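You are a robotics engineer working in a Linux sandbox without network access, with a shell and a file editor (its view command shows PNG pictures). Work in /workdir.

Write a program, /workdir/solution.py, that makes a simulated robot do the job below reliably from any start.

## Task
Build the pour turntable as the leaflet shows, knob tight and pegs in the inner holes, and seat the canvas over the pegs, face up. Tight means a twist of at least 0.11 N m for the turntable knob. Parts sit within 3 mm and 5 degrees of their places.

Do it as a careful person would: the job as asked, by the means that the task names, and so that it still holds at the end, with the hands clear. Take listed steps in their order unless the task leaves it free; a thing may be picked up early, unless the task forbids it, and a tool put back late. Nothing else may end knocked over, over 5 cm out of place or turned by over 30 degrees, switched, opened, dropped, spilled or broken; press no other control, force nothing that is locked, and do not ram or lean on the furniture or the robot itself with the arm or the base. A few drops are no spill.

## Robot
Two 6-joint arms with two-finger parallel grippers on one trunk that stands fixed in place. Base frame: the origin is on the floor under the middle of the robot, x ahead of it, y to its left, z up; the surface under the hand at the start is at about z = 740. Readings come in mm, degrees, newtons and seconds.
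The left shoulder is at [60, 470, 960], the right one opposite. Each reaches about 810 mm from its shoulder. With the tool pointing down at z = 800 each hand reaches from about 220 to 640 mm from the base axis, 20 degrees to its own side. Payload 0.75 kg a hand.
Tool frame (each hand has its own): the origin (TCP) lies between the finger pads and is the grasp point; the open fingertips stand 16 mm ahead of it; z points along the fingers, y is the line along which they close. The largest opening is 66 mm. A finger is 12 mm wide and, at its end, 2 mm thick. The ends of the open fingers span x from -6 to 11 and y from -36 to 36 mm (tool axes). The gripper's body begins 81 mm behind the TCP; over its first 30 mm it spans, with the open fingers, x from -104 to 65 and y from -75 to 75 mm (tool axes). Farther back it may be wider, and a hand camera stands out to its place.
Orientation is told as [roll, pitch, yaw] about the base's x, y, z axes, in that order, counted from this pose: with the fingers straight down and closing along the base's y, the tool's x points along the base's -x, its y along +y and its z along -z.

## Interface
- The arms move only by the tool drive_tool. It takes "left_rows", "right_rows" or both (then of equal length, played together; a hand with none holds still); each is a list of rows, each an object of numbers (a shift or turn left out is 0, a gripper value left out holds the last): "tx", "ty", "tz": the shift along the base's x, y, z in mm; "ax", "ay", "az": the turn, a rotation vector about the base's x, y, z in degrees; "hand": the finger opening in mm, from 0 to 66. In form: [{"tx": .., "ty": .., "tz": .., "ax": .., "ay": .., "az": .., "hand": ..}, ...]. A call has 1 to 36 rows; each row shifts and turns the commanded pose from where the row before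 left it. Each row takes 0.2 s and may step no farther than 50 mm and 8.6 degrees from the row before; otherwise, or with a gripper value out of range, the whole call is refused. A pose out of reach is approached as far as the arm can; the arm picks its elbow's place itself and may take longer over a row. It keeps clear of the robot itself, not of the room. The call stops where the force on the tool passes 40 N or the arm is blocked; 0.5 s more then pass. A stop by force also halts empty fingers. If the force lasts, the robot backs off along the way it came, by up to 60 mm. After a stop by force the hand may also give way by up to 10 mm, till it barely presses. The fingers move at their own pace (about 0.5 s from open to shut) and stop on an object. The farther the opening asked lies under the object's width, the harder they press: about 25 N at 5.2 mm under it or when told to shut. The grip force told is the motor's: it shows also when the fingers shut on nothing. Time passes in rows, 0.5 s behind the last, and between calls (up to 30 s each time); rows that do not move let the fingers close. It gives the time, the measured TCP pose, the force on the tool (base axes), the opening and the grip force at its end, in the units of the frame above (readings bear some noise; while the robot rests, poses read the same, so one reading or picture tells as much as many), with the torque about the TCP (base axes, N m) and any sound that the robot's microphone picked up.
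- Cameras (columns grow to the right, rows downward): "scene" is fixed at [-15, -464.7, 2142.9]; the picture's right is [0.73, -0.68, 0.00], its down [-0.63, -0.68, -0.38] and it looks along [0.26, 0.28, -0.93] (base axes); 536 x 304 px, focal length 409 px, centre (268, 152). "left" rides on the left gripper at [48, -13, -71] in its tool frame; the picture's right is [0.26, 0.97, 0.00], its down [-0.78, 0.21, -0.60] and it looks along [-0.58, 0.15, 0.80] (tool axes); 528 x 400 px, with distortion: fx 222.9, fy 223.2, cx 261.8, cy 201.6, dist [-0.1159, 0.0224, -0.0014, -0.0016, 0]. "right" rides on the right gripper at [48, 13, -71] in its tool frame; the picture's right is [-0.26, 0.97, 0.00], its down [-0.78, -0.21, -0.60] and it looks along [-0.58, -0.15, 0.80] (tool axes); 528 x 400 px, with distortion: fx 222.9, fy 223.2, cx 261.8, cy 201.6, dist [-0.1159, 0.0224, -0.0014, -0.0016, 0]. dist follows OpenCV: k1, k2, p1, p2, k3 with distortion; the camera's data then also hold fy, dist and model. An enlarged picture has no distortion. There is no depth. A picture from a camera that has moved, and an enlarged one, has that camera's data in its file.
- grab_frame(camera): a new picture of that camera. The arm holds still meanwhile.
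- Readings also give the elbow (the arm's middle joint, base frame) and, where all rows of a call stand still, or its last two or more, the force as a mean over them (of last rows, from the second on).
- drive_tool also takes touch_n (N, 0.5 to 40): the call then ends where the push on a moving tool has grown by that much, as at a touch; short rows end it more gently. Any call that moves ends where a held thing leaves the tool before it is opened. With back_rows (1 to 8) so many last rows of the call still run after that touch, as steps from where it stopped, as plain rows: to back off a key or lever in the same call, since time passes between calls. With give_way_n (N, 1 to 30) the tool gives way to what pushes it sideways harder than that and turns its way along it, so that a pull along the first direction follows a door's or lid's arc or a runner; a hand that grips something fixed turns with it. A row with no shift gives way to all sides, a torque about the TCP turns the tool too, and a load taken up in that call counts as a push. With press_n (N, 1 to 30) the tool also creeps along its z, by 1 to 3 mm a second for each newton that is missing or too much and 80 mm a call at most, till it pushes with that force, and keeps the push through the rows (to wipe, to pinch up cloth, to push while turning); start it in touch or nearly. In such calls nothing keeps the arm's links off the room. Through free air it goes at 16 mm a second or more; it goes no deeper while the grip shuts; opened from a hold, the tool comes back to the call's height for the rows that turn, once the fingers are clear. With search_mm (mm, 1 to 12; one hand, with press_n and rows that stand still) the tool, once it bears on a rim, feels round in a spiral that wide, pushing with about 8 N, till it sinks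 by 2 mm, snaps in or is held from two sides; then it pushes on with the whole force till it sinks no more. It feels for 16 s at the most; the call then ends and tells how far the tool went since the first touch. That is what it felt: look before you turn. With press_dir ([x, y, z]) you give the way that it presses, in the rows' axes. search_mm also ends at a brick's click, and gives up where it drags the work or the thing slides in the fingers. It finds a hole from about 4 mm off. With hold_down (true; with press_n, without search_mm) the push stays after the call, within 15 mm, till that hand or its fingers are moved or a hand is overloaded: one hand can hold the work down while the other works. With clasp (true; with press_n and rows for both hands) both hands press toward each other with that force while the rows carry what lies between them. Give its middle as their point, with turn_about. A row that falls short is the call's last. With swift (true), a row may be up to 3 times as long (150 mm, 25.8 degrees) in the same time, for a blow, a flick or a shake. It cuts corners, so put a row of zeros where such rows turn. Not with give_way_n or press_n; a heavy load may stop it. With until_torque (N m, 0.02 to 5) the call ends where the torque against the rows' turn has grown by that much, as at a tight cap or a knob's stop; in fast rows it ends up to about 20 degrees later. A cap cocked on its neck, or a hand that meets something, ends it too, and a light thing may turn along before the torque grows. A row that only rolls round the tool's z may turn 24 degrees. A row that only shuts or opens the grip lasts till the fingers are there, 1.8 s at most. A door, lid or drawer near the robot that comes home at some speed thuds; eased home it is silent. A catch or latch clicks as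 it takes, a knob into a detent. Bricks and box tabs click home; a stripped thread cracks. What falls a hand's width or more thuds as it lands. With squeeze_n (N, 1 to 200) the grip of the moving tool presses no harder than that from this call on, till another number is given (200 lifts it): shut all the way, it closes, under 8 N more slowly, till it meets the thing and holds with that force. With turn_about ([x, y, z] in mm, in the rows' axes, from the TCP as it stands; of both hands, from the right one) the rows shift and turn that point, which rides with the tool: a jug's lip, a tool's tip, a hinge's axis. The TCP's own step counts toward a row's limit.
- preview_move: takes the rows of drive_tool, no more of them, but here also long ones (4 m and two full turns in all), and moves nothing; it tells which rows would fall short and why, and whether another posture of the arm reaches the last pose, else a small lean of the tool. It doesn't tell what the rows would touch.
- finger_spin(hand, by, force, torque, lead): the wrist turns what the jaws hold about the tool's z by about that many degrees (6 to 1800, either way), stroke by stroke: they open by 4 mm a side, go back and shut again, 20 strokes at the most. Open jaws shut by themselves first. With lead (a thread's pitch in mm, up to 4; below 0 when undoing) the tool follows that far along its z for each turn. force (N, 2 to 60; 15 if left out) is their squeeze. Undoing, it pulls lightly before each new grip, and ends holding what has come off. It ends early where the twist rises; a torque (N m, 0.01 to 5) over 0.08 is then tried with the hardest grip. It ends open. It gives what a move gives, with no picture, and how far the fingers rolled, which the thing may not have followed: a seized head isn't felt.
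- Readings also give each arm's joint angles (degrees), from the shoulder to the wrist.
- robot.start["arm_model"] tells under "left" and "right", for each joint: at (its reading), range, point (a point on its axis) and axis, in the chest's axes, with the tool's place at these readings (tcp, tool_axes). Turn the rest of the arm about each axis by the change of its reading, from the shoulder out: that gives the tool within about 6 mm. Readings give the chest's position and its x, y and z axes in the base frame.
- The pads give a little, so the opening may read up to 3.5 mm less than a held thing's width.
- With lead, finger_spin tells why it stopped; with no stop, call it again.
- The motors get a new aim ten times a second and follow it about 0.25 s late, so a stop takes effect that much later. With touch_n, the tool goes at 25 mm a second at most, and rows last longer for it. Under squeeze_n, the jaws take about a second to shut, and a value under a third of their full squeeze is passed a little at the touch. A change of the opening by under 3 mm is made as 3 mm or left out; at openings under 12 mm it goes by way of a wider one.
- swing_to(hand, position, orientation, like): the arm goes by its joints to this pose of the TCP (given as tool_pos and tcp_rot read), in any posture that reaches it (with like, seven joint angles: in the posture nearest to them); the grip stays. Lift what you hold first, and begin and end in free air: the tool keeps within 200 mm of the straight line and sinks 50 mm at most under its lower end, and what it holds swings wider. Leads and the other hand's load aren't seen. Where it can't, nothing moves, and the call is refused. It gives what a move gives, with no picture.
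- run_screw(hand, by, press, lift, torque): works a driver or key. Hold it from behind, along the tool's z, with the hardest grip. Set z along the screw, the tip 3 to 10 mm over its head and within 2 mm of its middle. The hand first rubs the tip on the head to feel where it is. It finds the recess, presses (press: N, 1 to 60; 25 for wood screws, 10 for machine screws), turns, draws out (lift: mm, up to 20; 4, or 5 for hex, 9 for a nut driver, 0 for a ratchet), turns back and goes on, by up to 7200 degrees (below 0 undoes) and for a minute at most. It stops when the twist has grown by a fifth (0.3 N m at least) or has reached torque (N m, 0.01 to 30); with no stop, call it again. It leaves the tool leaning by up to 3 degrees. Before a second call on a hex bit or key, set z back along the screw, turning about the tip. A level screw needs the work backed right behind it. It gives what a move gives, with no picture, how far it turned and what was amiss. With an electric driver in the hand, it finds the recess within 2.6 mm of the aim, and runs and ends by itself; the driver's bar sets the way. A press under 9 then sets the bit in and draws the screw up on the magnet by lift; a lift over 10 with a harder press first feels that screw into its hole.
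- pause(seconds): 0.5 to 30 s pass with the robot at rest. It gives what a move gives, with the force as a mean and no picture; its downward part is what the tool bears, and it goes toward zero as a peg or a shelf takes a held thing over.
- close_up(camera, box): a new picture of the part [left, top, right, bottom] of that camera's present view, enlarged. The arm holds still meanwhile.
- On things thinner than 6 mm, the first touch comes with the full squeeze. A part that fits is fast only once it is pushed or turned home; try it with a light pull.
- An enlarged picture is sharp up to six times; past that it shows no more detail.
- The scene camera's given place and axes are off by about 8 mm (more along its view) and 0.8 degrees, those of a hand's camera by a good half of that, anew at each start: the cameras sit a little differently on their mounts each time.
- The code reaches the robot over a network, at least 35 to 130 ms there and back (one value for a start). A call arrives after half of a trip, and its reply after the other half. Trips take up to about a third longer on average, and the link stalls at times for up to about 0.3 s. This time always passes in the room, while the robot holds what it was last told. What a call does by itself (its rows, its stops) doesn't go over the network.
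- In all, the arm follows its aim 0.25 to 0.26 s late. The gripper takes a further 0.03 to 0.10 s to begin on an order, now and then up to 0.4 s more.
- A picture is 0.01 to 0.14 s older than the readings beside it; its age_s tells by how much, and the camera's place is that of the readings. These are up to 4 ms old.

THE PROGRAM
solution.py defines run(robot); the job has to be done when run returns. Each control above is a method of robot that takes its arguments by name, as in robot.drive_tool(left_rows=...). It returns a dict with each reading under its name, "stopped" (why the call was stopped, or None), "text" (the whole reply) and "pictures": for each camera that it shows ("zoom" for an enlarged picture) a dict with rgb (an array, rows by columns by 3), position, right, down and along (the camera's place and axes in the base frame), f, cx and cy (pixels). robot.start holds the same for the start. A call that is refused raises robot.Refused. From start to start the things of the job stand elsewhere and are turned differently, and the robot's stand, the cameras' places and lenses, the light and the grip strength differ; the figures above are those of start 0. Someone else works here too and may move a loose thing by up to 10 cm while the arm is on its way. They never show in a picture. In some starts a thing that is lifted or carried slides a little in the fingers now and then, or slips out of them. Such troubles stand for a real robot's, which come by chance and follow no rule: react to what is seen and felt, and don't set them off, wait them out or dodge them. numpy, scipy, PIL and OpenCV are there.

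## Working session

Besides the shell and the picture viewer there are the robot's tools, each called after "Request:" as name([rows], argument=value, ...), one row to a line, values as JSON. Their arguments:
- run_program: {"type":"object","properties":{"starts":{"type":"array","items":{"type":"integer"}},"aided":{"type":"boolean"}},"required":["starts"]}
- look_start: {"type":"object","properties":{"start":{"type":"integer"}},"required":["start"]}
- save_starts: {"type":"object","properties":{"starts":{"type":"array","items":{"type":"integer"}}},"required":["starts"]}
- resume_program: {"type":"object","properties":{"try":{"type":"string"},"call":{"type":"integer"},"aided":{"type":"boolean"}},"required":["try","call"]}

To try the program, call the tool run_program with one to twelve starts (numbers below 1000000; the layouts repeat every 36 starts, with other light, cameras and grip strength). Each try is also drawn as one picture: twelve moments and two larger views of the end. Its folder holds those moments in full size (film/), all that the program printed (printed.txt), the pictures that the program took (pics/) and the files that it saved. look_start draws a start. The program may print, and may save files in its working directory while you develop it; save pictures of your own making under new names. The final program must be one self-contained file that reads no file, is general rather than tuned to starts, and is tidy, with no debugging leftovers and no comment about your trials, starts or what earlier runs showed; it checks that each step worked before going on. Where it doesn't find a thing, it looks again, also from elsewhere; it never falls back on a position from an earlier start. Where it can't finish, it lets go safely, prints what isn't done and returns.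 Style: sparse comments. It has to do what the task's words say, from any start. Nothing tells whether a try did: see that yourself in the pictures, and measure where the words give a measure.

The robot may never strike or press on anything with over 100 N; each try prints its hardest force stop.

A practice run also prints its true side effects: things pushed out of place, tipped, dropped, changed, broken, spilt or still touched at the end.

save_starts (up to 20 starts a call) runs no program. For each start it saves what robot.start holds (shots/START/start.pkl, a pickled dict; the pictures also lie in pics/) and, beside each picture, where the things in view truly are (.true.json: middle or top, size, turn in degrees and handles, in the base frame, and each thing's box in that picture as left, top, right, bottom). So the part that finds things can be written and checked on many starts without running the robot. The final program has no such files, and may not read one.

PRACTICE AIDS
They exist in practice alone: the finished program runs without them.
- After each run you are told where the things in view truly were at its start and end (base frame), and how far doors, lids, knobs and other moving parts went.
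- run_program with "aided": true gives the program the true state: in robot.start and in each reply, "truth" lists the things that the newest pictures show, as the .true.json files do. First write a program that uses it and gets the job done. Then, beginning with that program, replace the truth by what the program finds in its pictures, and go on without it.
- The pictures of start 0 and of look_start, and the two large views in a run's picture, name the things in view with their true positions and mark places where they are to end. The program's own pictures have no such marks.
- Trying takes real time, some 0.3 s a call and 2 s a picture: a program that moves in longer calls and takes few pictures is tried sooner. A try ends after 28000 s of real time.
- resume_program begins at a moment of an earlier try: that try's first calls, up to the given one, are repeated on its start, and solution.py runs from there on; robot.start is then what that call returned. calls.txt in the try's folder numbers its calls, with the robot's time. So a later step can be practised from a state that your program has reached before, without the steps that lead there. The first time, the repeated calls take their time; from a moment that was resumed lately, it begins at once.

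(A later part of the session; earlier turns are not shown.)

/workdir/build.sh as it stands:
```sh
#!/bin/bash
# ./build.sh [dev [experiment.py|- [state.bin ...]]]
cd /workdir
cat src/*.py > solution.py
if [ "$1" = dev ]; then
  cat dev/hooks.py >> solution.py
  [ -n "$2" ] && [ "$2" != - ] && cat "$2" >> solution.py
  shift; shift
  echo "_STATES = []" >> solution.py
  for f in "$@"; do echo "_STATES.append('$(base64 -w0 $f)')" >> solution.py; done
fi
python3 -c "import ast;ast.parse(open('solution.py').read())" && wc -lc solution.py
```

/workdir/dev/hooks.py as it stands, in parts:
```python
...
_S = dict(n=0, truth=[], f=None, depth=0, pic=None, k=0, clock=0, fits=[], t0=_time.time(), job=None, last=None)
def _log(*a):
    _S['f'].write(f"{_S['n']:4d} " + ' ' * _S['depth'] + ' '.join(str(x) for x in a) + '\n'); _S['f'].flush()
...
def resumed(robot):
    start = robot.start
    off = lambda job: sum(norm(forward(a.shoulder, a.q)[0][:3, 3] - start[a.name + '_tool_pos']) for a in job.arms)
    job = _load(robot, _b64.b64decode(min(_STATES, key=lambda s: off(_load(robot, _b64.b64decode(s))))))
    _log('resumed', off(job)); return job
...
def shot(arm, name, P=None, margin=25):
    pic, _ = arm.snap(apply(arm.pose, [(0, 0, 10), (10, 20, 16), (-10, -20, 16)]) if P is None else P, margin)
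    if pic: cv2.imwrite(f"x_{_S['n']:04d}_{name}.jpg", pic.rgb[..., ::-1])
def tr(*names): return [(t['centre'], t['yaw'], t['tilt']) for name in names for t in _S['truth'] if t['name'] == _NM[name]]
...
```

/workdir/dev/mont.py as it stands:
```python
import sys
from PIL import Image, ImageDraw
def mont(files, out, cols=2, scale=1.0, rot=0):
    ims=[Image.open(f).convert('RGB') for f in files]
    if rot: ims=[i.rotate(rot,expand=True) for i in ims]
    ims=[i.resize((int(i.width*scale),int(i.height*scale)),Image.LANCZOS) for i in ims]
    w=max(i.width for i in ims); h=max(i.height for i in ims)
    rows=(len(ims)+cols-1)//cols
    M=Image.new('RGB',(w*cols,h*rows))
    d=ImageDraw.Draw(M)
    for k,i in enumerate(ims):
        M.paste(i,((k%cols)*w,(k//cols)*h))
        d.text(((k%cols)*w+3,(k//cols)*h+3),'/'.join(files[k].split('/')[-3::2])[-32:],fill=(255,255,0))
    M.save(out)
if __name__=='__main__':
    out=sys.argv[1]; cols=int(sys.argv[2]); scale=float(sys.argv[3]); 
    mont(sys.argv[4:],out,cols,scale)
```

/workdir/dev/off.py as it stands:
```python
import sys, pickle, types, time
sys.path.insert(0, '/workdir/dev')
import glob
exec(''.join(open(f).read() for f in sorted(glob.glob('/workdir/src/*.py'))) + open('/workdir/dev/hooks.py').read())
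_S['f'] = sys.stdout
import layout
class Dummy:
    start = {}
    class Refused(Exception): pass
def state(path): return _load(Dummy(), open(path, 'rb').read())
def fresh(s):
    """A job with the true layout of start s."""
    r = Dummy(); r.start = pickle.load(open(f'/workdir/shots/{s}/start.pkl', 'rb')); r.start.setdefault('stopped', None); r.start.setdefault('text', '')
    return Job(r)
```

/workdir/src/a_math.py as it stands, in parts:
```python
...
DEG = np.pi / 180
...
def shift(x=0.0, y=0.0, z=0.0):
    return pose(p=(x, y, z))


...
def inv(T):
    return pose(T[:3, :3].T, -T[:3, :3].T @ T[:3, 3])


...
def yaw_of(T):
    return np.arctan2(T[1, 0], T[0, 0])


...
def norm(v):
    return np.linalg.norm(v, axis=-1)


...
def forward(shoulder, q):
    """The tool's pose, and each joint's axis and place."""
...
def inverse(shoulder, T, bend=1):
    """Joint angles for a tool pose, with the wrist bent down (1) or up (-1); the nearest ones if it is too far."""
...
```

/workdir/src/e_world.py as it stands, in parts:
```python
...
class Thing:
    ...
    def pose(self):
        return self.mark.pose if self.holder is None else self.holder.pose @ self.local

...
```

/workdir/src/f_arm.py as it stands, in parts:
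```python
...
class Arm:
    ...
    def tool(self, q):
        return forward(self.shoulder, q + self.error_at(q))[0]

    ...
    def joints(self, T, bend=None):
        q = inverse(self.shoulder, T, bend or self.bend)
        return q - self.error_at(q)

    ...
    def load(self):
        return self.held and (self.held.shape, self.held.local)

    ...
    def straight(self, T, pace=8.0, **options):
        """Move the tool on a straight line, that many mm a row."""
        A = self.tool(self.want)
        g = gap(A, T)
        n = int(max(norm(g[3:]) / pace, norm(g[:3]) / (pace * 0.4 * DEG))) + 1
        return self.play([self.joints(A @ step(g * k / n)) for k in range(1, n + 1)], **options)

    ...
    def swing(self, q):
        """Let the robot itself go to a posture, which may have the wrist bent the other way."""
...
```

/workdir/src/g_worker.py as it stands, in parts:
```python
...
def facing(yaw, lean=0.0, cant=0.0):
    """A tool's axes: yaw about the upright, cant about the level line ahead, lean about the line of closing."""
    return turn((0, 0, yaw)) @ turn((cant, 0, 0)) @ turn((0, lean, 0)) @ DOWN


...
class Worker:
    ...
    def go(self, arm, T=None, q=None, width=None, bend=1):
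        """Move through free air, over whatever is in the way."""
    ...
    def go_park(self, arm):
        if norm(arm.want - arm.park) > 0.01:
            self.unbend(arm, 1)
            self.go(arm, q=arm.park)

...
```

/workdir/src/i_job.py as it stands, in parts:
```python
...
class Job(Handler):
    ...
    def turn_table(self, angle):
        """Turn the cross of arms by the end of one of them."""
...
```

```bash
cd /workdir && cut -c1-200 runs/028_start6/log.txt | grep -v "see \|learn" 
```

```text
 507 resumed 4.108191717661057
 510 attempt set_peg ['peg'] t=741 real=3
 510  inspect peg
 513  plan peg left cost 1.4 lean 18 open 41 q [ -30.   19.  131.   33.   34. -117.] -> [377. -51. 809.] q [-63.  52.  49.  15.  66. -53.]
 527  creep -> -0.3 n 10 entry: lat 1.5 0.1 0.3 ang 0.2 F0 3.1 after: maxlat 0.4 maxFxy 1.4 maxF 0.0 end F 3.0 3.2 2.9
 528  take width 21.5
 551  creep -> 0.4 n 16 entry: lat 0.6 0.6 0.5 ang 0.3 F0 2.0 after: maxlat 2.3 maxFxy 4.4 maxF 3.6 end F 3.2 4.1 3.0
 567  creep -> 23.3 n 16 entry: lat 1.6 ang 0.5 F0 4.1 after: maxlat 9.7 maxFxy 11.7 maxF 14.6 end F 14.6 15.9 17.1
 574 attempt set_peg ['peg'] t=817 real=85
 574  inspect peg
 578  plan peg left cost 2.8 lean 26 open 41 q [ -48.   24.  124.   51.   29. -108.] -> [490.  17. 809.] q [-41.  51.  54. -22.  58.  57.]
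 592  creep -> -0.3 n 10 entry: lat 1.1 1.6 0.2 ang 0.2 F0 3.1 after: maxlat 0.2 maxFxy 4.2 maxF 0.0 end F 3.6 4.6 3.5
 593  take width 21.5
 613  creep -> 8.8 n 13 entry: lat 1.0 1.0 0.8 ang 0.3 F0 2.1 after: maxlat 2.3 maxFxy 4.5 maxF 4.8 end F 4.8 5.8 7.6
 634  creep -> 16.3 n 21 entry: lat 2.8 ang 0.7 F0 8.0 after: maxlat 9.5 maxFxy 10.2 maxF 15.5 end F 15.5 15.1 16.3
 641 attempt set_peg ['peg'] t=890 real=186
 641  plan peg right cost 5.3 lean 42 open 41 q [ 69.  63.  50. -13.  25.  17.] -> [ 456. -166.  809.] q [  24.   28.  105.   62.   39. -107.]
 657  creep -> 0.0 n 11 entry: lat 0.6 0.7 0.6 ang 1.0 F0 9.2 after: maxlat 0.6 maxFxy 7.9 maxF 0.0 end F 9.5 9.3 10.0
 658  take width 21.5
 687  creep -> 1.1 n 22 entry: lat 0.6 0.4 0.7 ang 0.8 F0 2.3 after: maxlat 1.2 maxFxy 4.7 maxF 5.9 end F 5.9 5.8 6.9
 696  creep -> 39.9 n 9 entry: lat 1.4 ang 0.4 F0 8.1 after: maxlat 6.9 maxFxy 9.2 maxF 15.9 end F 15.9 15.1 17.5
 703 attempt set_peg ['peg'] t=964 real=279
 703  inspect peg
 706  plan peg right cost 1.7 lean 26 open 41 q [ 70.  61.  49. -27.  69.  92.] -> [559. -93. 809.] q [ 43.  52.  52. -22.  59.  57.]
 723  creep -> 0.2 n 13 entry: lat 2.8 2.2 1.5 ang 0.3 F0 2.0 after: maxlat 1.5 maxFxy 10.3 maxF 0.0 end F 2.7 2.4 2.4
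 724  take width 21.5
 753  creep -> 2.6 n 22 entry: lat 0.9 1.0 1.0 ang 0.4 F0 2.1 after: maxlat 2.2 maxFxy 4.0 maxF 5.4 end F 5.4 6.4 6.9
 770  creep -> 38.1 n 17 entry: lat 2.8 ang 1.1 F0 4.9 after: maxlat 9.9 maxFxy 6.5 maxF 14.7 end F 14.6 15.9 16.8
 777 attempt seat_canvas [] t=1047 real=383
 777  inspect canvas
 781  turn_table 45.0
 791 CRASH AttributeError("'NoneType' object has no attribute 'width'") [('run', 2120), ('experiment', 2132), ('_attempt2', 2111), ('attempt', 1601), ('seat_canvas', 1924)]
 791 END t=1085 real=408 in calls 387
```

```bash
cd /workdir && grep -l "left the tool\|slipped" runs/*/log.txt; for f in $(grep -l "left the tool\|slipped" runs/*/log.txt); do echo == $f; grep -B5 -A4 "slipped" $f | cut -c1-210 | head -14; done; sed -n '/777 attempt/,$p' runs/028_start6/log.txt | cut -c1-200; grep "see . peg\|see . .* arm" runs/028_start6/log.txt | cut -c1-130 | grep -v moved
```

```text
runs/015_start17/log.txt
runs/024_start1/log.txt
runs/027_start11/log.txt
== runs/015_start17/log.txt
== runs/024_start1/log.txt
== runs/027_start11/log.txt
 777 attempt seat_canvas [] t=1047 real=383
 777  inspect canvas
 781   see l canvas share 0.94 n 171 d 268 off 0.3 err [-3.9 -0.3  0.2] yaw 0.1 tilt 0.1/0
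 781   learn canvas [511.  209.7 785. ] err [-4.  -0.3  0.5] yaw 0.1 tilt 0.0/0
 781  turn_table 45.0
 791   see r blue arm share 0.83 n 179 d 245 off 0.9 err [-5.  -0.7 -0.3] yaw -89.6 tilt 0.3/0
 791 CRASH AttributeError("'NoneType' object has no attribute 'width'") [('run', 2120), ('experiment', 2132), ('_attempt2', 2111), ('attempt', 1601), ('seat_canvas', 1924)]
 791 END t=1085 real=408 in calls 387
 510 see r blue arm share 0.87 n 210 d 245 off 3.1 err [-6.2  1.3 -0.3] yaw -0.3 tilt 0.4/0
 513   see l peg share 0.89 n 108 d 180 off 1.4 err [-5.4  0.1  1.5] tilt 0.1/0
 515  see l peg share 0.95 n 106 d 167 off 1.0 err [-4.8 -0.9  0.3] tilt 0.1/0
 533  see l blue arm share 0.82 n 82 d 201 off 2.0 err [-4.5  0.3  0.2] yaw -0.2 tilt 0.6/0
 574  see l peg share 0.91 n 92 d 147 off 6.8 err [-5.4 -0.1  1.1] tilt 0.5/1
 577   see l peg share 0.97 n 107 d 182 off 2.4 err [-5.  -0.8  0.8] tilt 0.1/0
 578   see l peg share 0.90 n 99 d 162 off 3.8 err [-4.9 -1.   0.2] tilt 0.3/0
 580  see l peg share 0.91 n 108 d 166 off 0.2 err [-4.6 -0.6  0.2] tilt 0.1/0
 598  see l silver arm share 0.75 n 93 d 202 off 1.4 err [-5.  -0.8  0.4] yaw -0.6 tilt 1.9/0
 641  see l peg share 0.88 n 80 d 147 off 7.6 err [-4.2  0.3  0.9] tilt 1.4/2
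 644  see r peg share 0.87 n 68 d 167 off 4.9 err [-4.2 -4.  -3.6] tilt 0.6/0
 663  see r silver arm share 0.94 n 89 d 207 off 1.4 err [-3.4 -0.3  0.5] yaw 0.0 tilt 0.2/0
 703  see r peg share 0.92 n 96 d 146 off 6.0 err [-3.5 -0.6  2. ] tilt 2.0/2
 706   see r peg share 0.96 n 107 d 196 off 4.1 err [-4.2 -1.7 -1.5] tilt 0.6/0
 708  see r peg share 0.88 n 105 d 166 off 2.6 err [-5.1 -0.9 -2.2] tilt 0.4/0
 729  see r blue arm share 0.90 n 92 d 126 off 1.4 err [-5.3  0.4 -0. ] yaw -0.3 tilt 0.7/0
 777  see r peg share 0.91 n 83 d 145 off 7.8 err [-5.4  0.1  0.3] tilt 1.2/1
 791   see r blue arm share 0.83 n 179 d 245 off 0.9 err [-5.  -0.7 -0.3] yaw -89.6 tilt 0.3/0
```

```bash
cd /workdir && python3 dev/mont.py view/a.png 3 0.75 runs/029_start11/x_*_in.jpg runs/029_start11/x_*_lifted.jpg runs/029_start11/x_*_over.jpg runs/029_start11/x_*_end.jpg runs/029_start11/ov/0847*.jpg runs/029_start11/ov/0901*.jpg; ls runs/029_start11/film
```

```text
00_0s.png
01_50s.png
02_101s.png
03_142s.png
04_199s.png
05_275s.png
06_380s.png
07_531s.png
08_750s.png
09_879s.png
10_1026s.png
11_1155s.png
```

View /workdir/view/a.png

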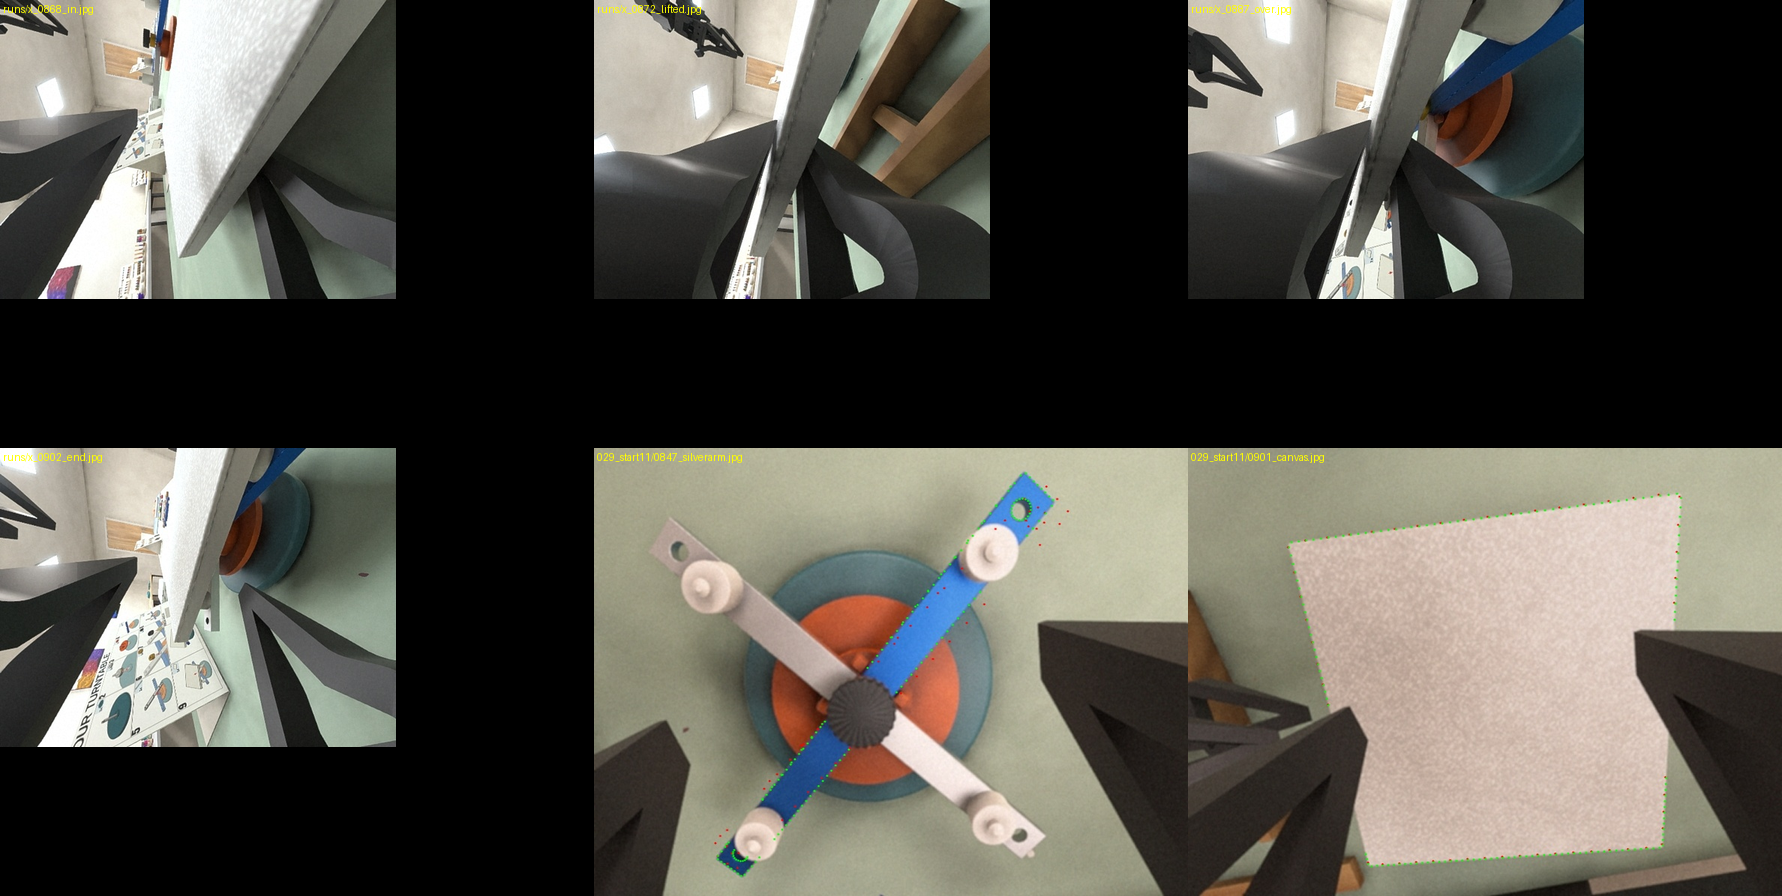

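```bash
cd /workdir && for f in 015_start17 024_start1 027_start11; do echo == $f; grep -B4 -A3 "left the tool" runs/$f/log.txt | cut -c1-250 | head -12; done
```

```text
== 015_start17
  61  see r bearing share 0.87 n 131 d 141 off 0.6 err [ 1.9  1.5 -0.3] tilt 0.1/0
  61  learn bearing [ 483.7 -423.5  740. ] err [ 1.7  1.5 -0. ] tilt 0.0/0
  73  approach miss [-0.  -0.4  0.1  0.3 -0.9  0.6] bias [ 0.1  0.2 -1.2 -0.2  0.8  0. ] F [-5.6  0.2  1.7]
  74  take width 30.8
  76  STOPPED stopped in row 4 (right hand): the held thing left the tool; the commanded pose is now the measured one
  76  TEXT ['stopped in row 4 (right hand): the held thing left the tool; the commanded pose is now the measured one']
  76 CRASH AttributeError("'NoneType' object has no attribute 'pose'") [('run', 1684), ('run', 1585), ('attempt', 1497), ('stack', 1563), ('fetch', 1551), ('plan', 1342), ('holds', 1329), ('grasps', 1293), ('pose', 619)]
  76 END t=130 real=89
== 024_start1
 198  learn blue arm [ 261.4 -275.3  739.9] err [-5.6 -2.3 -0.1] yaw 1.2 tilt 0.1/0
 209  creep -> 0.5 n 9 entry: lat 0.5 0.9 1.0 ang 0.3 F0 3.3 after: maxlat 1.0 maxFxy 0.9 maxF 0.0 end F 3.4 3.2 3.4
 210  take width 19.5
 213  see r blue arm share 0.89 n 150 d 112 off 0.9 err [-5.4 -1.6  0.2] yaw 1.0 tilt 1.0/1 moved [ 0.2 -0.2 -0.2  0.8  0.   0.5]
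 214  STOPPED stopped in row 9 (right hand): the held thing left the tool; the commanded pose is now the measured one
 214  TEXT ['stopped in row 9 (right hand): the held thing left the tool; the commanded pose is now the measured one']
 214  inspect blue arm
 217   see r blue arm share 0.29 n 188 d 195 off 26.9 FAILED
 219   see r blue arm share 0.29 n 204 d 211 off 18.9 FAILED
== 027_start11
  44  see r base share 0.94 n 187 d 218 off 0.6 err [-6.5 -3.5 -0.4] tilt 0.1/0
  44  learn base [418.4  22.5 740. ] err [-6.6 -3.5 -0. ] tilt 0.0/0
  54  creep -> 0.3 n 8 entry: lat 0.8 0.6 1.7 ang 0.2 F0 4.1 after: maxlat 1.7 maxFxy 9.1 maxF 0.0 end F 4.7 3.8 4.3
  55  take width 9.6
  56  STOPPED stopped in row 12 (right hand): the held thing left the tool; the commanded pose is now the measured one
  56  TEXT ['stopped in row 12 (right hand): the held thing left the tool; the commanded pose is now the measured one']
  58  inspect base
  61   see r base share 0.84 n 184 d 255 off 26.3 err [-7.4 -3.5 -0.1] tilt 0.1/0
  61   learn base [399.6  -9.5 740. ] err [-7.4 -3.5 -0. ] tilt 0.0/0
```

```bash
cd /workdir && tail -14 runs/028_start6/calls.txt | cut -c1-170; ls runs/028_start6/state*; cat > dev/k4.py <<'E'
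exec(open('/workdir/dev/off.py').read())
import pickle
for run in ('028_start6', '029_start11'):
  J = pickle.load(open(f'/workdir/runs/{run}/joints.pkl', 'rb'))
  for side in (1, -1):
    R = [j for j in J if j[1] == side]; A = []; b = []; sh = np.array([60, 470 * side, 960.])
    for p, c in zip(R, R[1:]):
        if c[0] == p[0] + 1 and c[7] == 'peg' and norm(c[3] - p[3]) < 0.02 and c[5][2] > 5:
            T, axes, places = forward(sh, c[3]); Jac = np.c_[np.cross(axes, T[:3, 3] - places) / 1000, axes]  # 6 joints x (v, w)
            de = (c[2] - c[3]) - (p[2] - p[3])
            A.append(-np.linalg.inv(Jac)[:3] * de); b.append(c[5] - p[5])
    if A:
        A = np.vstack(A); b = np.concatenate(b); k = np.linalg.lstsq(A, b, rcond=None)[0]
        print(run, side, len(b) // 3, 'Kp Nm/rad', k, 'res', np.std(A @ k - b), np.std(b))
J = pickle.load(open('/workdir/runs/028_start6/joints.pkl', 'rb'))
for j in J:
    if j[1] == 1 and 548 <= j[0] <= 572: print(j[0], 'cmd-read', (j[2] - j[3]) / DEG, 'read', j[3] / DEG, 'tcp', forward(np.array([60, 470, 960.]), j[3])[0][:3, 3], 'F', j[5])
E
python3 dev/k4.py
```

```text
778 1048.5 s drive_tool
779 1054.2 s drive_tool
780 1058.5 s drive_tool
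781 1058.7 s close_up
782 1064.5 s drive_tool
783 1069.2 s drive_tool
784 1072.2 s drive_tool
785 1073.3 s drive_tool
786 1077.7 s drive_tool
787 1078.8 s drive_tool
788 1081.2 s drive_tool
789 1082.3 s drive_tool
790 1085.0 s drive_tool
791 1085.2 s close_up
runs/028_start6/state_0510.bin
runs/028_start6/state_0574.bin
runs/028_start6/state_0641.bin
runs/028_start6/state_0703.bin
runs/028_start6/state_0777.bin
runs/028_start6/state_0791.bin
028_start6 1 44 Kp Nm/rad [ 221.1   90.7   38.6  779.5  -65.2 -195.9] res 2.204228992448495 2.4359493607909677
028_start6 -1 38 Kp Nm/rad [ 89.   60.1  18.4  35.7  25.8 -55.9] res 2.00156993864475 2.1478470972045804
029_start11 1 54 Kp Nm/rad [ 198.9   56.3  -39.  -113.4   47.1  -51.8] res 1.772663050487528 1.8768554808404885
029_start11 -1 16 Kp Nm/rad [ -323.5    93.6     2.9 -2697.7    45.   -120.7] res 2.077066057012669 2.242518425540555
548 cmd-read [-0.1 -0.1 -0.4  0.2  0.2 -0.3] read [-62.9  52.8  47.3  14.5  67.  -53.1] tcp [381.3 -57.5 851.3] F [ 1.9 -3.4  3.6]
549 cmd-read [-0.1 -0.2 -0.1  0.3 -0.  -0.4] read [-63.   53.1  47.3  14.4  66.9 -53.1] tcp [380.9 -57.9 848.9] F [ 1.5 -2.3  3.2]
550 cmd-read [-0.  -0.2  0.   0.3 -0.  -0.4] read [-63.   53.2  47.3  14.5  66.6 -53.2] tcp [380.8 -58.6 847.5] F [-0.6 -1.9  4.1]
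551 cmd-read [-0.  -0.  -0.5  0.2  0.3 -0.4] read [-63.   53.2  48.   14.6  66.  -53.4] tcp [380.6 -57.8 843.7] F [ 1.4 -4.1  3. ]
552 cmd-read [-0.   0.1 -0.5  0.2  0.2 -0.2] read [-63.   53.2  48.2  14.6  65.8 -53.5] tcp [380.4 -57.6 842.9] F [ 2.5 -4.3  4.1]
553 cmd-read [-0.   0.1 -0.4  0.3  0.1 -0.4] read [-63.   53.3  48.2  14.6  65.8 -53.4] tcp [380.5 -57.7 842.4] F [ 0.1 -0.2  4. ]
554 cmd-read [ 0.   0.2 -0.3  0.2 -0.  -0.3] read [-63.   53.3  48.2  14.7  65.7 -53.6] tcp [380.5 -57.9 842.1] F [-1.2  0.2  5. ]
555 cmd-read [-0.   0.2 -0.2  0.3 -0.  -0.4] read [-63.   53.3  48.2  14.6  65.5 -53.6] tcp [380.5 -58.5 841.6] F [-2.   1.7  7.1]
556 cmd-read [ 0.   0.3 -0.2  0.2 -0.1 -0.3] read [-63.1  53.4  48.3  14.7  65.4 -53.7] tcp [380.4 -58.8 841.4] F [-4.5  6.2  7.1]
557 cmd-read [ 0.1  0.4 -0.   0.3 -0.1 -0.4] read [-63.1  53.4  48.2  14.7  65.2 -53.7] tcp [380.4 -59.8 841.4] F [-1.  -1.4  7.1]
558 cmd-read [ 0.1  0.6 -0.1  0.3 -0.  -0.3] read [-63.1  53.3  48.4  14.7  64.9 -53.8] tcp [380.2 -60.3 841.4] F [-0.2 -2.2 10.7]
559 cmd-read [ 0.2  0.6 -0.1  0.1 -0.1 -0.1] read [-63.2  53.3  48.4  14.9  64.8 -54. ] tcp [380.  -60.5 841.1] F [-6.9  9.4 10. ]
560 cmd-read [ 0.2  0.7  0.2  0.1 -0.4 -0.1] read [-63.2  53.4  48.3  15.   64.9 -54.1] tcp [380.  -60.7 841. ] F [-6.4  9.7  9.8]
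561 cmd-read [ 0.2  0.7  0.4  0.  -0.5  0.1] read [-63.3  53.5  48.2  15.   64.8 -54.4] tcp [380.  -61.3 840.6] F [-3.4  3.1 11.3]
562 cmd-read [ 0.3  0.8  0.4 -0.1 -0.6  0.1] read [-63.3  53.5  48.2  15.1  64.7 -54.4] tcp [379.8 -61.7 840.4] F [-5.2  6.  13.2]
563 cmd-read [ 0.3  0.8  0.6  0.  -0.7 -0. ] read [-63.3  53.6  48.1  15.1  64.7 -54.3] tcp [379.8 -62.2 840.6] F [-4.6  5.3 12.9]
564 cmd-read [ 0.3  1.   0.6  0.  -0.7 -0. ] read [-63.4  53.6  48.2  15.1  64.5 -54.4] tcp [379.7 -62.7 840.5] F [-5.1  6.5 13.8]
565 cmd-read [ 0.4  1.   0.7  0.  -0.8 -0. ] read [-63.4  53.6  48.2  15.1  64.4 -54.5] tcp [379.4 -63.5 840.2] F [-5.4  2.2 14.6]
566 cmd-read [ 0.4  1.   0.9  0.1 -0.7 -0.1] read [-63.5  53.7  48.   15.1  64.2 -54.5] tcp [379.5 -64.5 840.1] F [-4.5  2.2 15.9]
567 cmd-read [ 0.5  1.1  1.   0.1 -0.8 -0.1] read [-63.5  53.7  48.   15.1  64.  -54.5] tcp [379.3 -65.2 840. ] F [-3.5  1.6 17.1]
568 cmd-read [ 0.5  0.9  0.4 -0.1  0.1  0.2] read [-63.5  53.6  48.3  15.2  63.7 -54.6] tcp [379.2 -65.3 840. ] F [-3.9  2.  14.5]
569 cmd-read [ 0.5  0.4  0.7 -0.3  0.   0.3] read [-63.5  53.8  47.9  15.3  64.4 -54.5] tcp [379.2 -64.7 840.3] F [-3.9  4.5 11.9]
570 cmd-read [ 0.5  0.3  0.2 -0.4  0.3  0.2] read [-63.5  53.7  48.1  15.4  64.5 -54.4] tcp [379.2 -63.3 840.3] F [-2.3  3.2  9.9]
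571 cmd-read [ 0.4  0.1  0.  -0.5  0.4  0.4] read [-63.5  53.7  48.1  15.4  64.7 -54.4] tcp [379.5 -62.2 840.1] F [-3.4  2.3 10.2]
572 cmd-read [ 0.5  0.1  0.2 -0.5  0.2  0.4] read [-63.5  53.7  48.   15.4  64.9 -54.4] tcp [379.3 -62.5 840.9] F [-0.4  0.6 -0.3]
```

```bash
cd /workdir && cat > dev/x7.py <<'E'

def experiment(robot):
    job = resumed(robot)
    def after(name):
        f = getattr(Arm, name)
        def g(s, *a, **k):
            r = f(s, *a, **k); shot(s, name, None, 110); _log(name, s.name, s.pose[:3, 3], s.width, s.force, tr('blue arm', 'base')); return r
        setattr(Arm, name, g)
    after('play'); after('fingers')
    _log(yaw_of(job.part['blue arm'].pose) / DEG)
    job.turn_table(45 * DEG)
    _log(yaw_of(job.part['blue arm'].pose) / DEG)
    job.turn_table(-30 * DEG)
E
./build.sh dev dev/x7.py runs/028_start6/state_0777.bin
```

```text
  2139 188154 solution.py
```

Request:
resume_program(try="runs/028_start6", call=777, aided=true)

```text
start 6: the program ran to its end; ended at 1090 s after 34 calls; force stops 0; side effects: none; picture: runs/030_start6/film.png
truly, at the start (base frame, mm): turntable base middle [484.0, -90.0, 790.0], turned -80.0 degrees; thrust bearing middle [635.0, -426.0, 746.0], turned -132.0 degrees; turntable hub middle [552.0, -255.0, 756.0], turned 2.0 degrees; blue turntable arm middle [358.0, -185.0, 746.0], turned -92.0 degrees; silver turntable arm middle [512.0, -465.0, 746.0], turned -111.0 degrees; brass collar middle [649.0, -305.0, 746.0], turned 158.0 degrees; canvas peg middle [360.0, 370.0, 762.0], turned -99.0 degrees; canvas peg middle [373.0, 242.0, 762.0], turned 58.0 degrees; canvas peg middle [335.0, 185.0, 767.0], turned -90.0 degrees; canvas peg middle [345.0, 49.0, 762.0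], turned -71.0 degrees; class canvas middle [515.0, 210.0, 793.0], turned -90.0 degrees; turntable knob middle [638.0, -137.0, 747.0], turned 104.0 degrees
truly, at the end (base frame, mm): turntable base middle [473.0, -73.0, 790.0], turned -94.0 degrees; turntable hub middle [473.0, -73.0, 797.0], turned -5.0 degrees; blue turntable arm middle [473.0, -73.0, 813.0], turned 175.0 degrees; silver turntable arm middle [473.0, -73.0, 813.0], turned 85.0 degrees; brass collar middle [473.0, -73.0, 825.0], turned 138.0 degrees; canvas peg middle [381.0, -64.0, 830.0], turned -168.0 degrees; canvas peg middle [480.0, 18.0, 830.0], turned -31.0 degrees; canvas peg middle [465.0, -165.0, 830.0], turned -69.0 degrees; canvas peg middle [566.0, -81.0, 830.0], turned -59.0 degrees; class canvas middle [515.0, 210.0, 793.0], turned -90.0 degrees; turntable knob middle [473.0, -73.0, 839.0], turned -146.0 degrees; turntable leaflet middle [832.0, -81.0, 873.0], turned -85.0 degrees
```

```bash
cd /workdir && cut -c1-200 runs/030_start6/log.txt; ls runs/030_start6/x_*
```

```text
 777 resumed 4.589085513920714
 777 -9.305128082071564
 777 turn_table 45.0
 779  play right [418.8 -63.6 893.6] 44.4 [1.6 1.  3. ] [([473.0, -73.0, 813.0], 175.0, 0), ([473.0, -73.0, 790.0], -94.0, 0)]
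 781  play right [419.  -63.5 838.4] 44.4 [0.9 2.  3.3] [([473.0, -73.0, 813.0], 175.0, 0), ([473.0, -73.0, 790.0], -94.0, 0)]
 783  fingers right [418.6 -63.8 837.2] 14.5 [0.8 1.6 1.9] [([473.0, -73.0, 813.0], 175.0, 0), ([473.0, -73.0, 790.0], -94.0, 0)]
 785  play right [ 426.8 -101.7  837. ] 14.5 [ 7.   7.3 -1.9] [([473.0, -73.0, 813.0], 175.0, 0), ([473.0, -73.0, 790.0], -94.0, 0)]
 787  fingers right [ 427.2 -101.9  837.9] 44.4 [ 6.1  7.2 -1.6] [([473.0, -73.0, 813.0], 175.0, 0), ([473.0, -73.0, 790.0], -94.0, 0)]
 789  play right [ 425.2 -103.7  889.2] 44.4 [ 0.2  1.1 -3.9] [([473.0, -73.0, 813.0], 175.0, 0), ([473.0, -73.0, 790.0], -94.0, 0)]
 791  fingers right [ 425.5 -103.9  889.9] 66.1 [ 0.7  1.7 -3.5] [([473.0, -73.0, 813.0], 175.0, 0), ([473.0, -73.0, 790.0], -94.0, 0)]
 793  play right [411.3 -63.  955.5] 66.1 [-7.6 -7.6 -1.7] [([473.0, -73.0, 813.0], 175.0, 0), ([473.0, -73.0, 790.0], -94.0, 0)]
 794  see r blue arm share 0.82 n 185 d 245 off 0.7 err [-5.  -0.6 -0.2] yaw -89.6 tilt 0.4/0
 794 85.42017907093667
 794 turn_table -29.999999999999996
 796  play right [ 465.3 -124.   894.2] 44.1 [1.  0.3 2.4] [([473.0, -73.0, 813.0], 175.0, 0), ([473.0, -73.0, 790.0], -94.0, 0)]
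 798  play right [ 466.4 -125.1  838.8] 44.1 [1.7 0.4 3.4] [([473.0, -73.0, 813.0], 175.0, 0), ([473.0, -73.0, 790.0], -94.0, 0)]
 800  fingers right [ 466.1 -125.4  837. ] 13.9 [-0.6  0.5  1.5] [([473.0, -73.0, 813.0], 175.0, 0), ([473.0, -73.0, 790.0], -94.0, 0)]
 802  play right [ 441.4 -116.2  837.3] 13.9 [ 3.2  3.1 -2.7] [([473.0, -73.0, 813.0], 175.0, 0), ([473.0, -73.0, 790.0], -94.0, 0)]
 804  fingers right [ 441.5 -116.1  837.6] 44.1 [ 4.5  3.  -2.5] [([473.0, -73.0, 813.0], 175.0, 0), ([473.0, -73.0, 790.0], -94.0, 0)]
 806  play right [ 439.6 -116.3  888.8] 44.1 [ 1.   0.5 -3.7] [([473.0, -73.0, 813.0], 175.0, 0), ([473.0, -73.0, 790.0], -94.0, 0)]
 808  fingers right [ 439.9 -115.8  890.4] 66.1 [ 1.5  1.6 -2.7] [([473.0, -73.0, 813.0], 175.0, 0), ([473.0, -73.0, 790.0], -94.0, 0)]
 810  play right [414.9 -93.7 954.5] 66.1 [ 1.6  1.7 -2.6] [([473.0, -73.0, 813.0], 175.0, 0), ([473.0, -73.0, 790.0], -94.0, 0)]
 811  see r blue arm share 0.80 n 154 d 244 off 0.8 err [-5.3 -0.2  0.2] yaw -89.9 tilt 0.3/0
 811 END t=1089 real=42 in calls 39
runs/030_start6/x_0779_play.jpg
runs/030_start6/x_0781_play.jpg
runs/030_start6/x_0783_fingers.jpg
runs/030_start6/x_0785_play.jpg
runs/030_start6/x_0787_fingers.jpg
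runs/030_start6/x_0789_play.jpg
runs/030_start6/x_0791_fingers.jpg
runs/030_start6/x_0793_play.jpg
runs/030_start6/x_0796_play.jpg
runs/030_start6/x_0798_play.jpg
runs/030_start6/x_0800_fingers.jpg
runs/030_start6/x_0802_play.jpg
runs/030_start6/x_0804_fingers.jpg
runs/030_start6/x_0806_play.jpg
runs/030_start6/x_0808_fingers.jpg
runs/030_start6/x_0810_play.jpg
```

```bash
cd /workdir && cat > dev/k5.py <<'E'
exec(open('/workdir/dev/off.py').read())
import pickle
sh = np.array([60, -470, 960.])
J = pickle.load(open('/workdir/runs/027_start6/joints.pkl', 'rb'))
last = 0
for j in J:
    d = forward(sh, j[2])[0][:3, 3] - forward(sh, j[3])[0][:3, 3]
    if j[1] == -1 and j[0] > 370 and (abs(d[2] - last) > 2.5 or j[0] % 25 == 0): print(j[0], 'aim-read', d, (j[2] - j[3]) / DEG, 'F', j[5]); last = d[2]
E
python3 dev/k5.py | tail -42; grep -n "STOPPED" runs/027_start6/log.txt | cut -c1-260 | tail -5
```

```text
371 aim-read [ 3.4 -0.3  6.1] [-0.2 -0.4 -0.3  0.2 -0.1  0. ] F [-2.8 -0.5  1.9]
372 aim-read [ 5.2  4.1 10.1] [ 0.2 -0.4 -0.7  0.3 -0.5 -0.1] F [-7.7 -4.3  2.2]
375 aim-read [ 5.3  4.7 10.1] [ 0.2 -0.2 -1.1  0.1 -0.2  0.3] F [-5.7 -3.2  2.1]
383 aim-read [ 7.4  5.4 38.2] [ 0.1 -3.2 -0.2  0.2  0.3 -0.2] F [ 4.7  2.6 -3.3]
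386 aim-read [ 2.  -0.7  2.2] [-0.1 -0.3  0.   0.1 -0.3 -0.2] F [0.9 0.7 3. ]
393 aim-read [5.3 0.4 5. ] [-0.  -0.4 -0.3  0.3 -0.5  0.1] F [-3.4 -0.7  2.5]
397 aim-read [4.5 0.  2. ] [ 0.  -0.1 -0.5 -0.1 -0.4  0.2] F [-4.  -0.1  5.4]
398 aim-read [3.9 1.3 4.9] [ 0.  -0.3 -0.5  0.   0.2  0.2] F [-4.9 -1.7  2.5]
399 aim-read [ 6.4  0.1 22.5] [-0.1 -2.7  0.2  0.1  0.1  0.2] F [ 5.   0.2 -4.8]
400 aim-read [ 7.1  0.3 21.2] [-0.1 -2.4 -0.1  0.2  0.2 -0. ] F [ 6.2  1.  -2.4]
401 aim-read [ 7.8  3.6 25. ] [ 0.1 -2.6 -0.6 -0.1  0.2  0. ] F [ 0.2 -0.5 -3.6]
403 aim-read [3.5 3.2 5. ] [ 0.2 -0.3 -0.5 -0.  -0.1  0.3] F [-4.  -1.4  1.7]
407 aim-read [1.8 0.4 2.4] [-0.  -0.2 -0.1 -0.  -0.1  0.3] F [1.  1.5 2.2]
415 aim-read [4.3 1.1 5.4] [-0.  -0.4 -0.5 -0.1  0.   0.1] F [-5.5 -2.5  1.8]
417 aim-read [10.4  3.6 26.6] [-0.1 -2.9 -0.2  0.  -0.1  0.1] F [-0.4  0.5 -3.6]
420 aim-read [0.8 3.2 8.6] [ 0.2 -0.5 -0.7  0.1  0.1 -0.1] F [-9.8 -8.8 -0.3]
422 aim-read [ 2.4  3.8 29.8] [ 0.1 -3.  -0.   0.1 -0.2 -0.1] F [ 9.9  8.2 -0.1]
424 aim-read [1.4 2.2 7.2] [ 0.  -0.6 -0.3  0.1 -0.1 -0.2] F [-9.3 -7.8 -0.7]
425 aim-read [0.9 2.7 6.2] [ 0.1 -0.5 -0.2  0.1 -0.3  0. ] F [-1.3 -2.1  1.5]
434 aim-read [0.9 0.5 2.6] [-0.  -0.4  0.3  0.1 -0.4  0.2] F [ 4.8  5.  12.2]
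435 aim-read [0.9 0.5 6. ] [-0.  -0.6 -0.   0.1  0.1  0.2] F [-0.1  1.   7.3]
438 aim-read [ 3.1  0.8 11.8] [-0.2 -1.2 -0.1  0.1 -0.1  0.1] F [3.6 3.4 1. ]
450 aim-read [ 2.3  4.2 12.3] [ 0.1 -1.1 -0.3  0.1 -0.4  0.2] F [-0.1 -0.6  1. ]
453 aim-read [ 4.2  0.9 14.9] [-0.2 -1.2 -0.5 -0.1  0.3  0.1] F [4.1 4.4 0.9]
475 aim-read [ 3.2  4.9 15.8] [ 0.2 -1.1 -0.9 -0.1  0.1  0.2] F [-5.2 -5.3 -1.1]
494 aim-read [0.5 0.5 4.6] [-0.  -0.6  0.2  0.  -0.1  1.5] F [-3.  -1.5 -0.7]
500 aim-read [0.7 0.1 4.6] [-0.2 -0.5  0.1  0.4  0.   1.7] F [ 5.   5.7 -0.7]
507 aim-read [ 0.  -1.2 19.6] [-0.3 -2.4  0.8  0.6 -0.1  0.5] F [ 0.   0.  -3.1]
508 aim-read [-3.5 -4.  -9.7] [ 1.7 -0.6  2.4 -1.1 -1.8  2.4] F [0.5 3.7 1.7]
169: 493  STOPPED stopped in row 23 (right hand): the torque grew by the amount asked; the commanded pose is now the measured one
```

```bash
cd /workdir && cat > dev/k5.py <<'E'
exec(open('/workdir/dev/off.py').read())
import pickle
sh = np.array([60, -470, 960.])
J = pickle.load(open('/workdir/runs/027_start6/joints.pkl', 'rb'))
for j in J:
    d = forward(sh, j[2])[0][:3, 3] - forward(sh, j[3])[0][:3, 3]
    if j[1] == -1 and j[0] > 490: print(j[0], 'aim-read', d, (j[2] - j[3]) / DEG, 'want-read', (j[4] - j[3]) / DEG, 'read', forward(sh, j[3])[0][:3, 3], 'F', j[5])
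J = pickle.load(open('/workdir/runs/028_start6/joints.pkl', 'rb'))
print()
for j in [j for j in J if j[1] == -1][:9]:
    d = forward(sh, j[2])[0][:3, 3] - forward(sh, j[3])[0][:3, 3]
    print(j[0], 'aim-read', d, (j[2] - j[3]) / DEG, 'read', forward(sh, j[3])[0][:3, 3], 'F', j[5])
E
python3 dev/k5.py | grep -v "^49[5-9]\|^50[1-3]"; sed -n '165,183p' runs/027_start6/log.txt | cut -c1-180
```

```text
491 aim-read [ 1.2  3.2 13.8] [ 0.1 -1.1 -0.5  0.1  0.3  0.2] want-read [-2.1 -2.   2.   0.8  1.7 -2.9] read [474.6 -71.8 848. ] F [-1.2 -1.   0.2]
492 aim-read [ 1.7  3.  13.6] [ 0.  -1.2 -0.3  0.1  0.1  0.2] want-read [-2.2 -2.1  2.2  0.9  1.5 -2.9] read [474.1 -71.6 848.2] F [ 3.3  2.1 -0.1]
493 aim-read [ 7.1  2.8 14.8] [ -0.3  -1.1  -0.7  -0.   -0.6 112.5] want-read [0. 0. 0. 0. 0. 0.] read [468.7 -71.4 847. ] F [-6.5 -5.7 -0.2]
494 aim-read [0.5 0.5 4.6] [-0.  -0.6  0.2  0.  -0.1  1.5] want-read [-0.  -0.   0.1  0.  -0.   1.5] read [468.8 -71.3 846.9] F [-3.  -1.5 -0.7]
500 aim-read [0.7 0.1 4.6] [-0.2 -0.5  0.1  0.4  0.   1.7] want-read [-0.2 -0.  -0.   0.4  0.1  1.6] read [468.6 -70.9 846.9] F [ 5.   5.7 -0.7]
504 aim-read [ 0.7 -0.1  4.6] [-0.3 -0.6  0.2  0.6 -0.1  1.6] want-read [-0.3 -0.2  0.3  0.6 -0.2  1.6] read [468.6 -70.7 846.9] F [-7.7 -7.5 -3.8]
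505 aim-read [ 0.4 -0.3  2.9] [-0.2 -0.6  0.5  0.5 -0.4  1. ] want-read [-0.2 -0.1  0.6  0.5 -0.5  1. ] read [468.9 -70.5 848.6] F [-5.6 -4.9 -1.4]
506 aim-read [ 0.3 -0.3  2.6] [-0.2 -0.6  0.6  0.5 -0.5  1. ] want-read [-0.2 -0.1  0.7  0.5 -0.5  1. ] read [469.  -70.5 848.9] F [-5.6 -4.8 -1.9]
507 aim-read [ 0.  -1.2 19.6] [-0.3 -2.4  0.8  0.6 -0.1  0.5] want-read [-0.3  0.6  0.8  0.5 -0.1  0.5] read [470.  -69.1 906.8] F [ 0.   0.  -3.1]
508 aim-read [-3.5 -4.  -9.7] [ 1.7 -0.6  2.4 -1.1 -1.8  2.4] want-read [ 1.6  0.2  2.3 -1.  -1.8  2.4] read [  71.5 -226.9 1033. ] F [0.5 3.7 1.7]

508 aim-read [-0.1 -0.4 17.2] [-0.2 -2.2  0.9  0.5 -0.4  0.7] read [470.1 -69.9 909.2] F [ 1.5  0.9 -2.6]
509 aim-read [-4.7 -1.5 13.1] [ 0.1 -2.   1.1  0.4  0.1  0.9] read [419.2 -59.3 957.1] F [7.9 9.5 0.7]
511 aim-read [ -3.9  -4.1 -10.1] [ 1.8 -0.8  2.6 -1.1 -2.1  2.4] read [  71.9 -226.8 1033.4] F [1.2 6.2 2.4]
643 aim-read [-0.1  2.5 -3.7] [ 0.4  0.8 -0.5 -3.8 -0.3  5.2] read [311.3 147.4 835.5] F [-3.4 -7.4  2.7]
645 aim-read [-0.7  1.8 -4.1] [ 0.5  0.7 -0.4 -3.7 -0.2  5.1] read [311.9 148.1 835.9] F [-2.4 -5.   1.5]
646 aim-read [ 0.1  0.5 -4.2] [ 0.3  0.7 -0.6 -2.7  0.4  3.9] read [325.1 169.3 804.8] F [-4.2 -9.9  1.7]
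647 aim-read [ 0.3  0.8 -3.8] [ 0.3  0.7 -0.7 -2.7  0.4  3.9] read [325.8 170.4 802.5] F [ -3.5 -10.4   2.7]
648 aim-read [-0.   1.  -3.4] [ 0.4  0.8 -1.  -2.6  0.9  4. ] read [325.8 169.  796.8] F [ -3.1 -10.8   2.2]
649 aim-read [-0.2  1.1 -4.2] [ 0.4  0.9 -1.2 -2.6  1.   4.1] read [326.3 169.9 794.9] F [-3.8 -9.4  2.3]
 477  twist False q6 147 Tz 0.05 F [1.7 3.8 0. ] [([474.0, -76.0, 841.0], -28.0, 0), ([474.0, -76.0, 790.0], -94.0, 0)]
 480  see r knob share 0.78 n 137 d 98 off 4.1 err [-2.   0.3  0.8] tilt 0.4/0
 485  twist False q6 147 Tz 0.04 F [-2.1  1.5 -0.5] [([472.0, -74.0, 840.0], 44.0, 0), ([472.0, -74.0, 790.0], -94.0, 0)]
 488  see r knob share 0.78 n 137 d 101 off 3.4 err [-2.2  0.8  0.9] tilt 0.2/0
 493  STOPPED stopped in row 23 (right hand): the torque grew by the amount asked; the commanded pose is now the measured one
 504  twist True q6 50 Tz 0.32 F [-7.7 -7.5 -3.8] [([473.0, -73.0, 839.0], -146.0, 0), ([473.0, -73.0, 790.0], -94.0, 0)]
 507 attempt set_peg ['peg'] t=738 real=868
 507  inspect peg
 510   see l peg share 0.90 n 107 d 180 off 1.7 err [-5.4 -0.   1.1] tilt 0.1/0
 510   learn peg [354.8 369.9 740.1] err [-5.2 -0.1  0.1] tilt 0.0/0
 510  plan peg left cost 1.2 lean 18 open 41 q [ -30.   19.  131.   33.   34. -117.] -> [466.  19. 809.] q [-44.  50.  53. -14.  62.  49.]
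 512  see l peg share 0.96 n 106 d 167 off 0.9 err [-4.7 -0.8  0.4] tilt 0.0/0
 512  learn peg [355.2 369.4 740. ] err [-4.8 -0.6  0. ] tilt 0.0/0
 524  creep -> -0.3 n 10 entry: lat 1.3 2.0 1.0 ang 0.3 F0 3.0 after: maxlat 1.0 maxFxy 1.5 maxF 0.0 end F 2.3 3.3 2.5
 525  take width 21.5
 528  see l peg share 0.89 n 64 d 110 off 0.5 err [-4.3 -1.5 -0.3] tilt 0.6/1 moved [ 0.2 -0.2  0.  -0.  -0.2 -0.4]
 530  see l silver arm share 0.75 n 79 d 203 off 1.8 err [-4.5  0.2 -0.6] yaw -0.5 tilt 0.2/0
 532  see l peg share 0.89 n 64 d 110 off 0.0 err [-3.6  0.4  0.6] tilt 0.9/1 moved [-0.1 -0.1  0.  -0.  -0.  -0. ]
 541  creep -> -0.4 n 9 entry: lat 3.1 2.6 ang 1.3 F0 0.6 after: maxlat 2.6 maxFxy 15.3 maxF 2.9 end F 1.3 1.7 4.7
```

```bash
cd /workdir && cat > dev/x7.py <<'E'

def experiment(robot):
    job = resumed(robot); arm = job.right
    def rep(t): _log(t, arm.aim[:3, 3] - forward(arm.shoulder, arm.q)[0][:3, 3], (inverse(arm.shoulder, arm.aim) - arm.q) / DEG)
    q = arm.joints(pose(facing(0.5), (420, -150, 960)), 1)
    job.go(arm, q=q); rep('high'); arm.straight(shift(z=-30) @ arm.tool(q), 3); rep('down')
    r = robot.preview_move(right_rows=[{'tz': 1.0}]); _log(r['text'][:600])
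    arm.swing(arm.want); rep('swung'); _log(_S['last']['text'][:300])
    job.go(arm, q=q); rep('high'); arm.straight(shift(z=-30) @ arm.tool(q), 3); rep('down')
    job.go_park(arm); rep('park')
E
./build.sh dev dev/x7.py runs/028_start6/state_0777.bin
```

```text
  2136 188276 solution.py
```

Request:
resume_program(try="runs/028_start6", call=777)

```text
start 6: the program ran to its end; ended at 1062 s after 7 calls; force stops 0; side effects: none; picture: runs/031_start6/film.png
truly, at the start (base frame, mm): turntable base middle [484.0, -90.0, 790.0], turned -80.0 degrees; thrust bearing middle [635.0, -426.0, 746.0], turned -132.0 degrees; turntable hub middle [552.0, -255.0, 756.0], turned 2.0 degrees; blue turntable arm middle [358.0, -185.0, 746.0], turned -92.0 degrees; silver turntable arm middle [512.0, -465.0, 746.0], turned -111.0 degrees; brass collar middle [649.0, -305.0, 746.0], turned 158.0 degrees; canvas peg middle [360.0, 370.0, 762.0], turned -99.0 degrees; canvas peg middle [373.0, 242.0, 762.0], turned 58.0 degrees; canvas peg middle [335.0, 185.0, 767.0], turned -90.0 degrees; canvas peg middle [345.0, 49.0, 762.0], turned -71.0 degrees; class canvas middle [515.0, 210.0, 793.0], turned -90.0 degrees; turntable knob middle [638.0, -137.0, 747.0], turned 104.0 degrees
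truly, at the end (base frame, mm): turntable base middle [473.0, -73.0, 790.0], turned -94.0 degrees; turntable hub middle [473.0, -73.0, 797.0], turned -5.0 degrees; blue turntable arm middle [473.0, -73.0, 813.0], turned 175.0 degrees; silver turntable arm middle [473.0, -73.0, 813.0], turned 85.0 degrees; brass collar middle [473.0, -73.0, 825.0], turned 138.0 degrees; canvas peg middle [381.0, -64.0, 830.0], turned -168.0 degrees; canvas peg middle [480.0, 18.0, 830.0], turned -31.0 degrees; canvas peg middle [465.0, -165.0, 830.0], turned -69.0 degrees; canvas peg middle [566.0, -81.0, 830.0], turned -59.0 degrees; class canvas middle [515.0, 210.0, 793.0], turned -90.0 degrees; turntable knob middle [473.0, -73.0, 839.0], turned -146.0 degrees
```

```bash
cd /workdir && cut -c1-400 runs/031_start6/log.txt
```

```text
 777 resumed 4.552770356260066
 778 high [-3.6 -5.3  7.2] [ 0.  -2.   1.8 -0.6 -0.4  0.9]
 779 down [ -1.6  -2.5 -11.5] [ 0.2  0.4  1.5 -0.7 -1.2  1.1]
 780 every row is in reach
 781 swung [-0.6  1.4  1.7] [ 0.2 -0.2  0.  -0.1 -0.2  0.2]
 781 clock: 1053.8
left_tool_pos: [68.1, 232.0, 1021.0]
left_tcp_rot: [-0.1, -0.2, -87.9]
left_ft_force: [0.9, 0.8, 0.1]
left_ft_torque: [-0.01, -0.01, -0.03]
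left_width: 40.6
left_gripper_force: 0.1
left_joint angles: [88.0, -22.5, 0.0, 120.0, 0.1, 82.3, 0.0]
left_elbow: [57.8, 530.0, 1260.1]
right_tool
 782 high [ 0.6  1.7 24.3] [ 0.1 -2.5 -0.5 -0.   0.1 -0.1]
 783 down [0.6 2.3 2.7] [ 0.1 -0.1 -0.3  0.1 -0.1 -0.1]
 784 park [-0.9 -0.7  5.2] [ 0.2 -1.  -0.2  0.   0.1 -0.1]
 784 END t=1062 real=7 in calls 7
```

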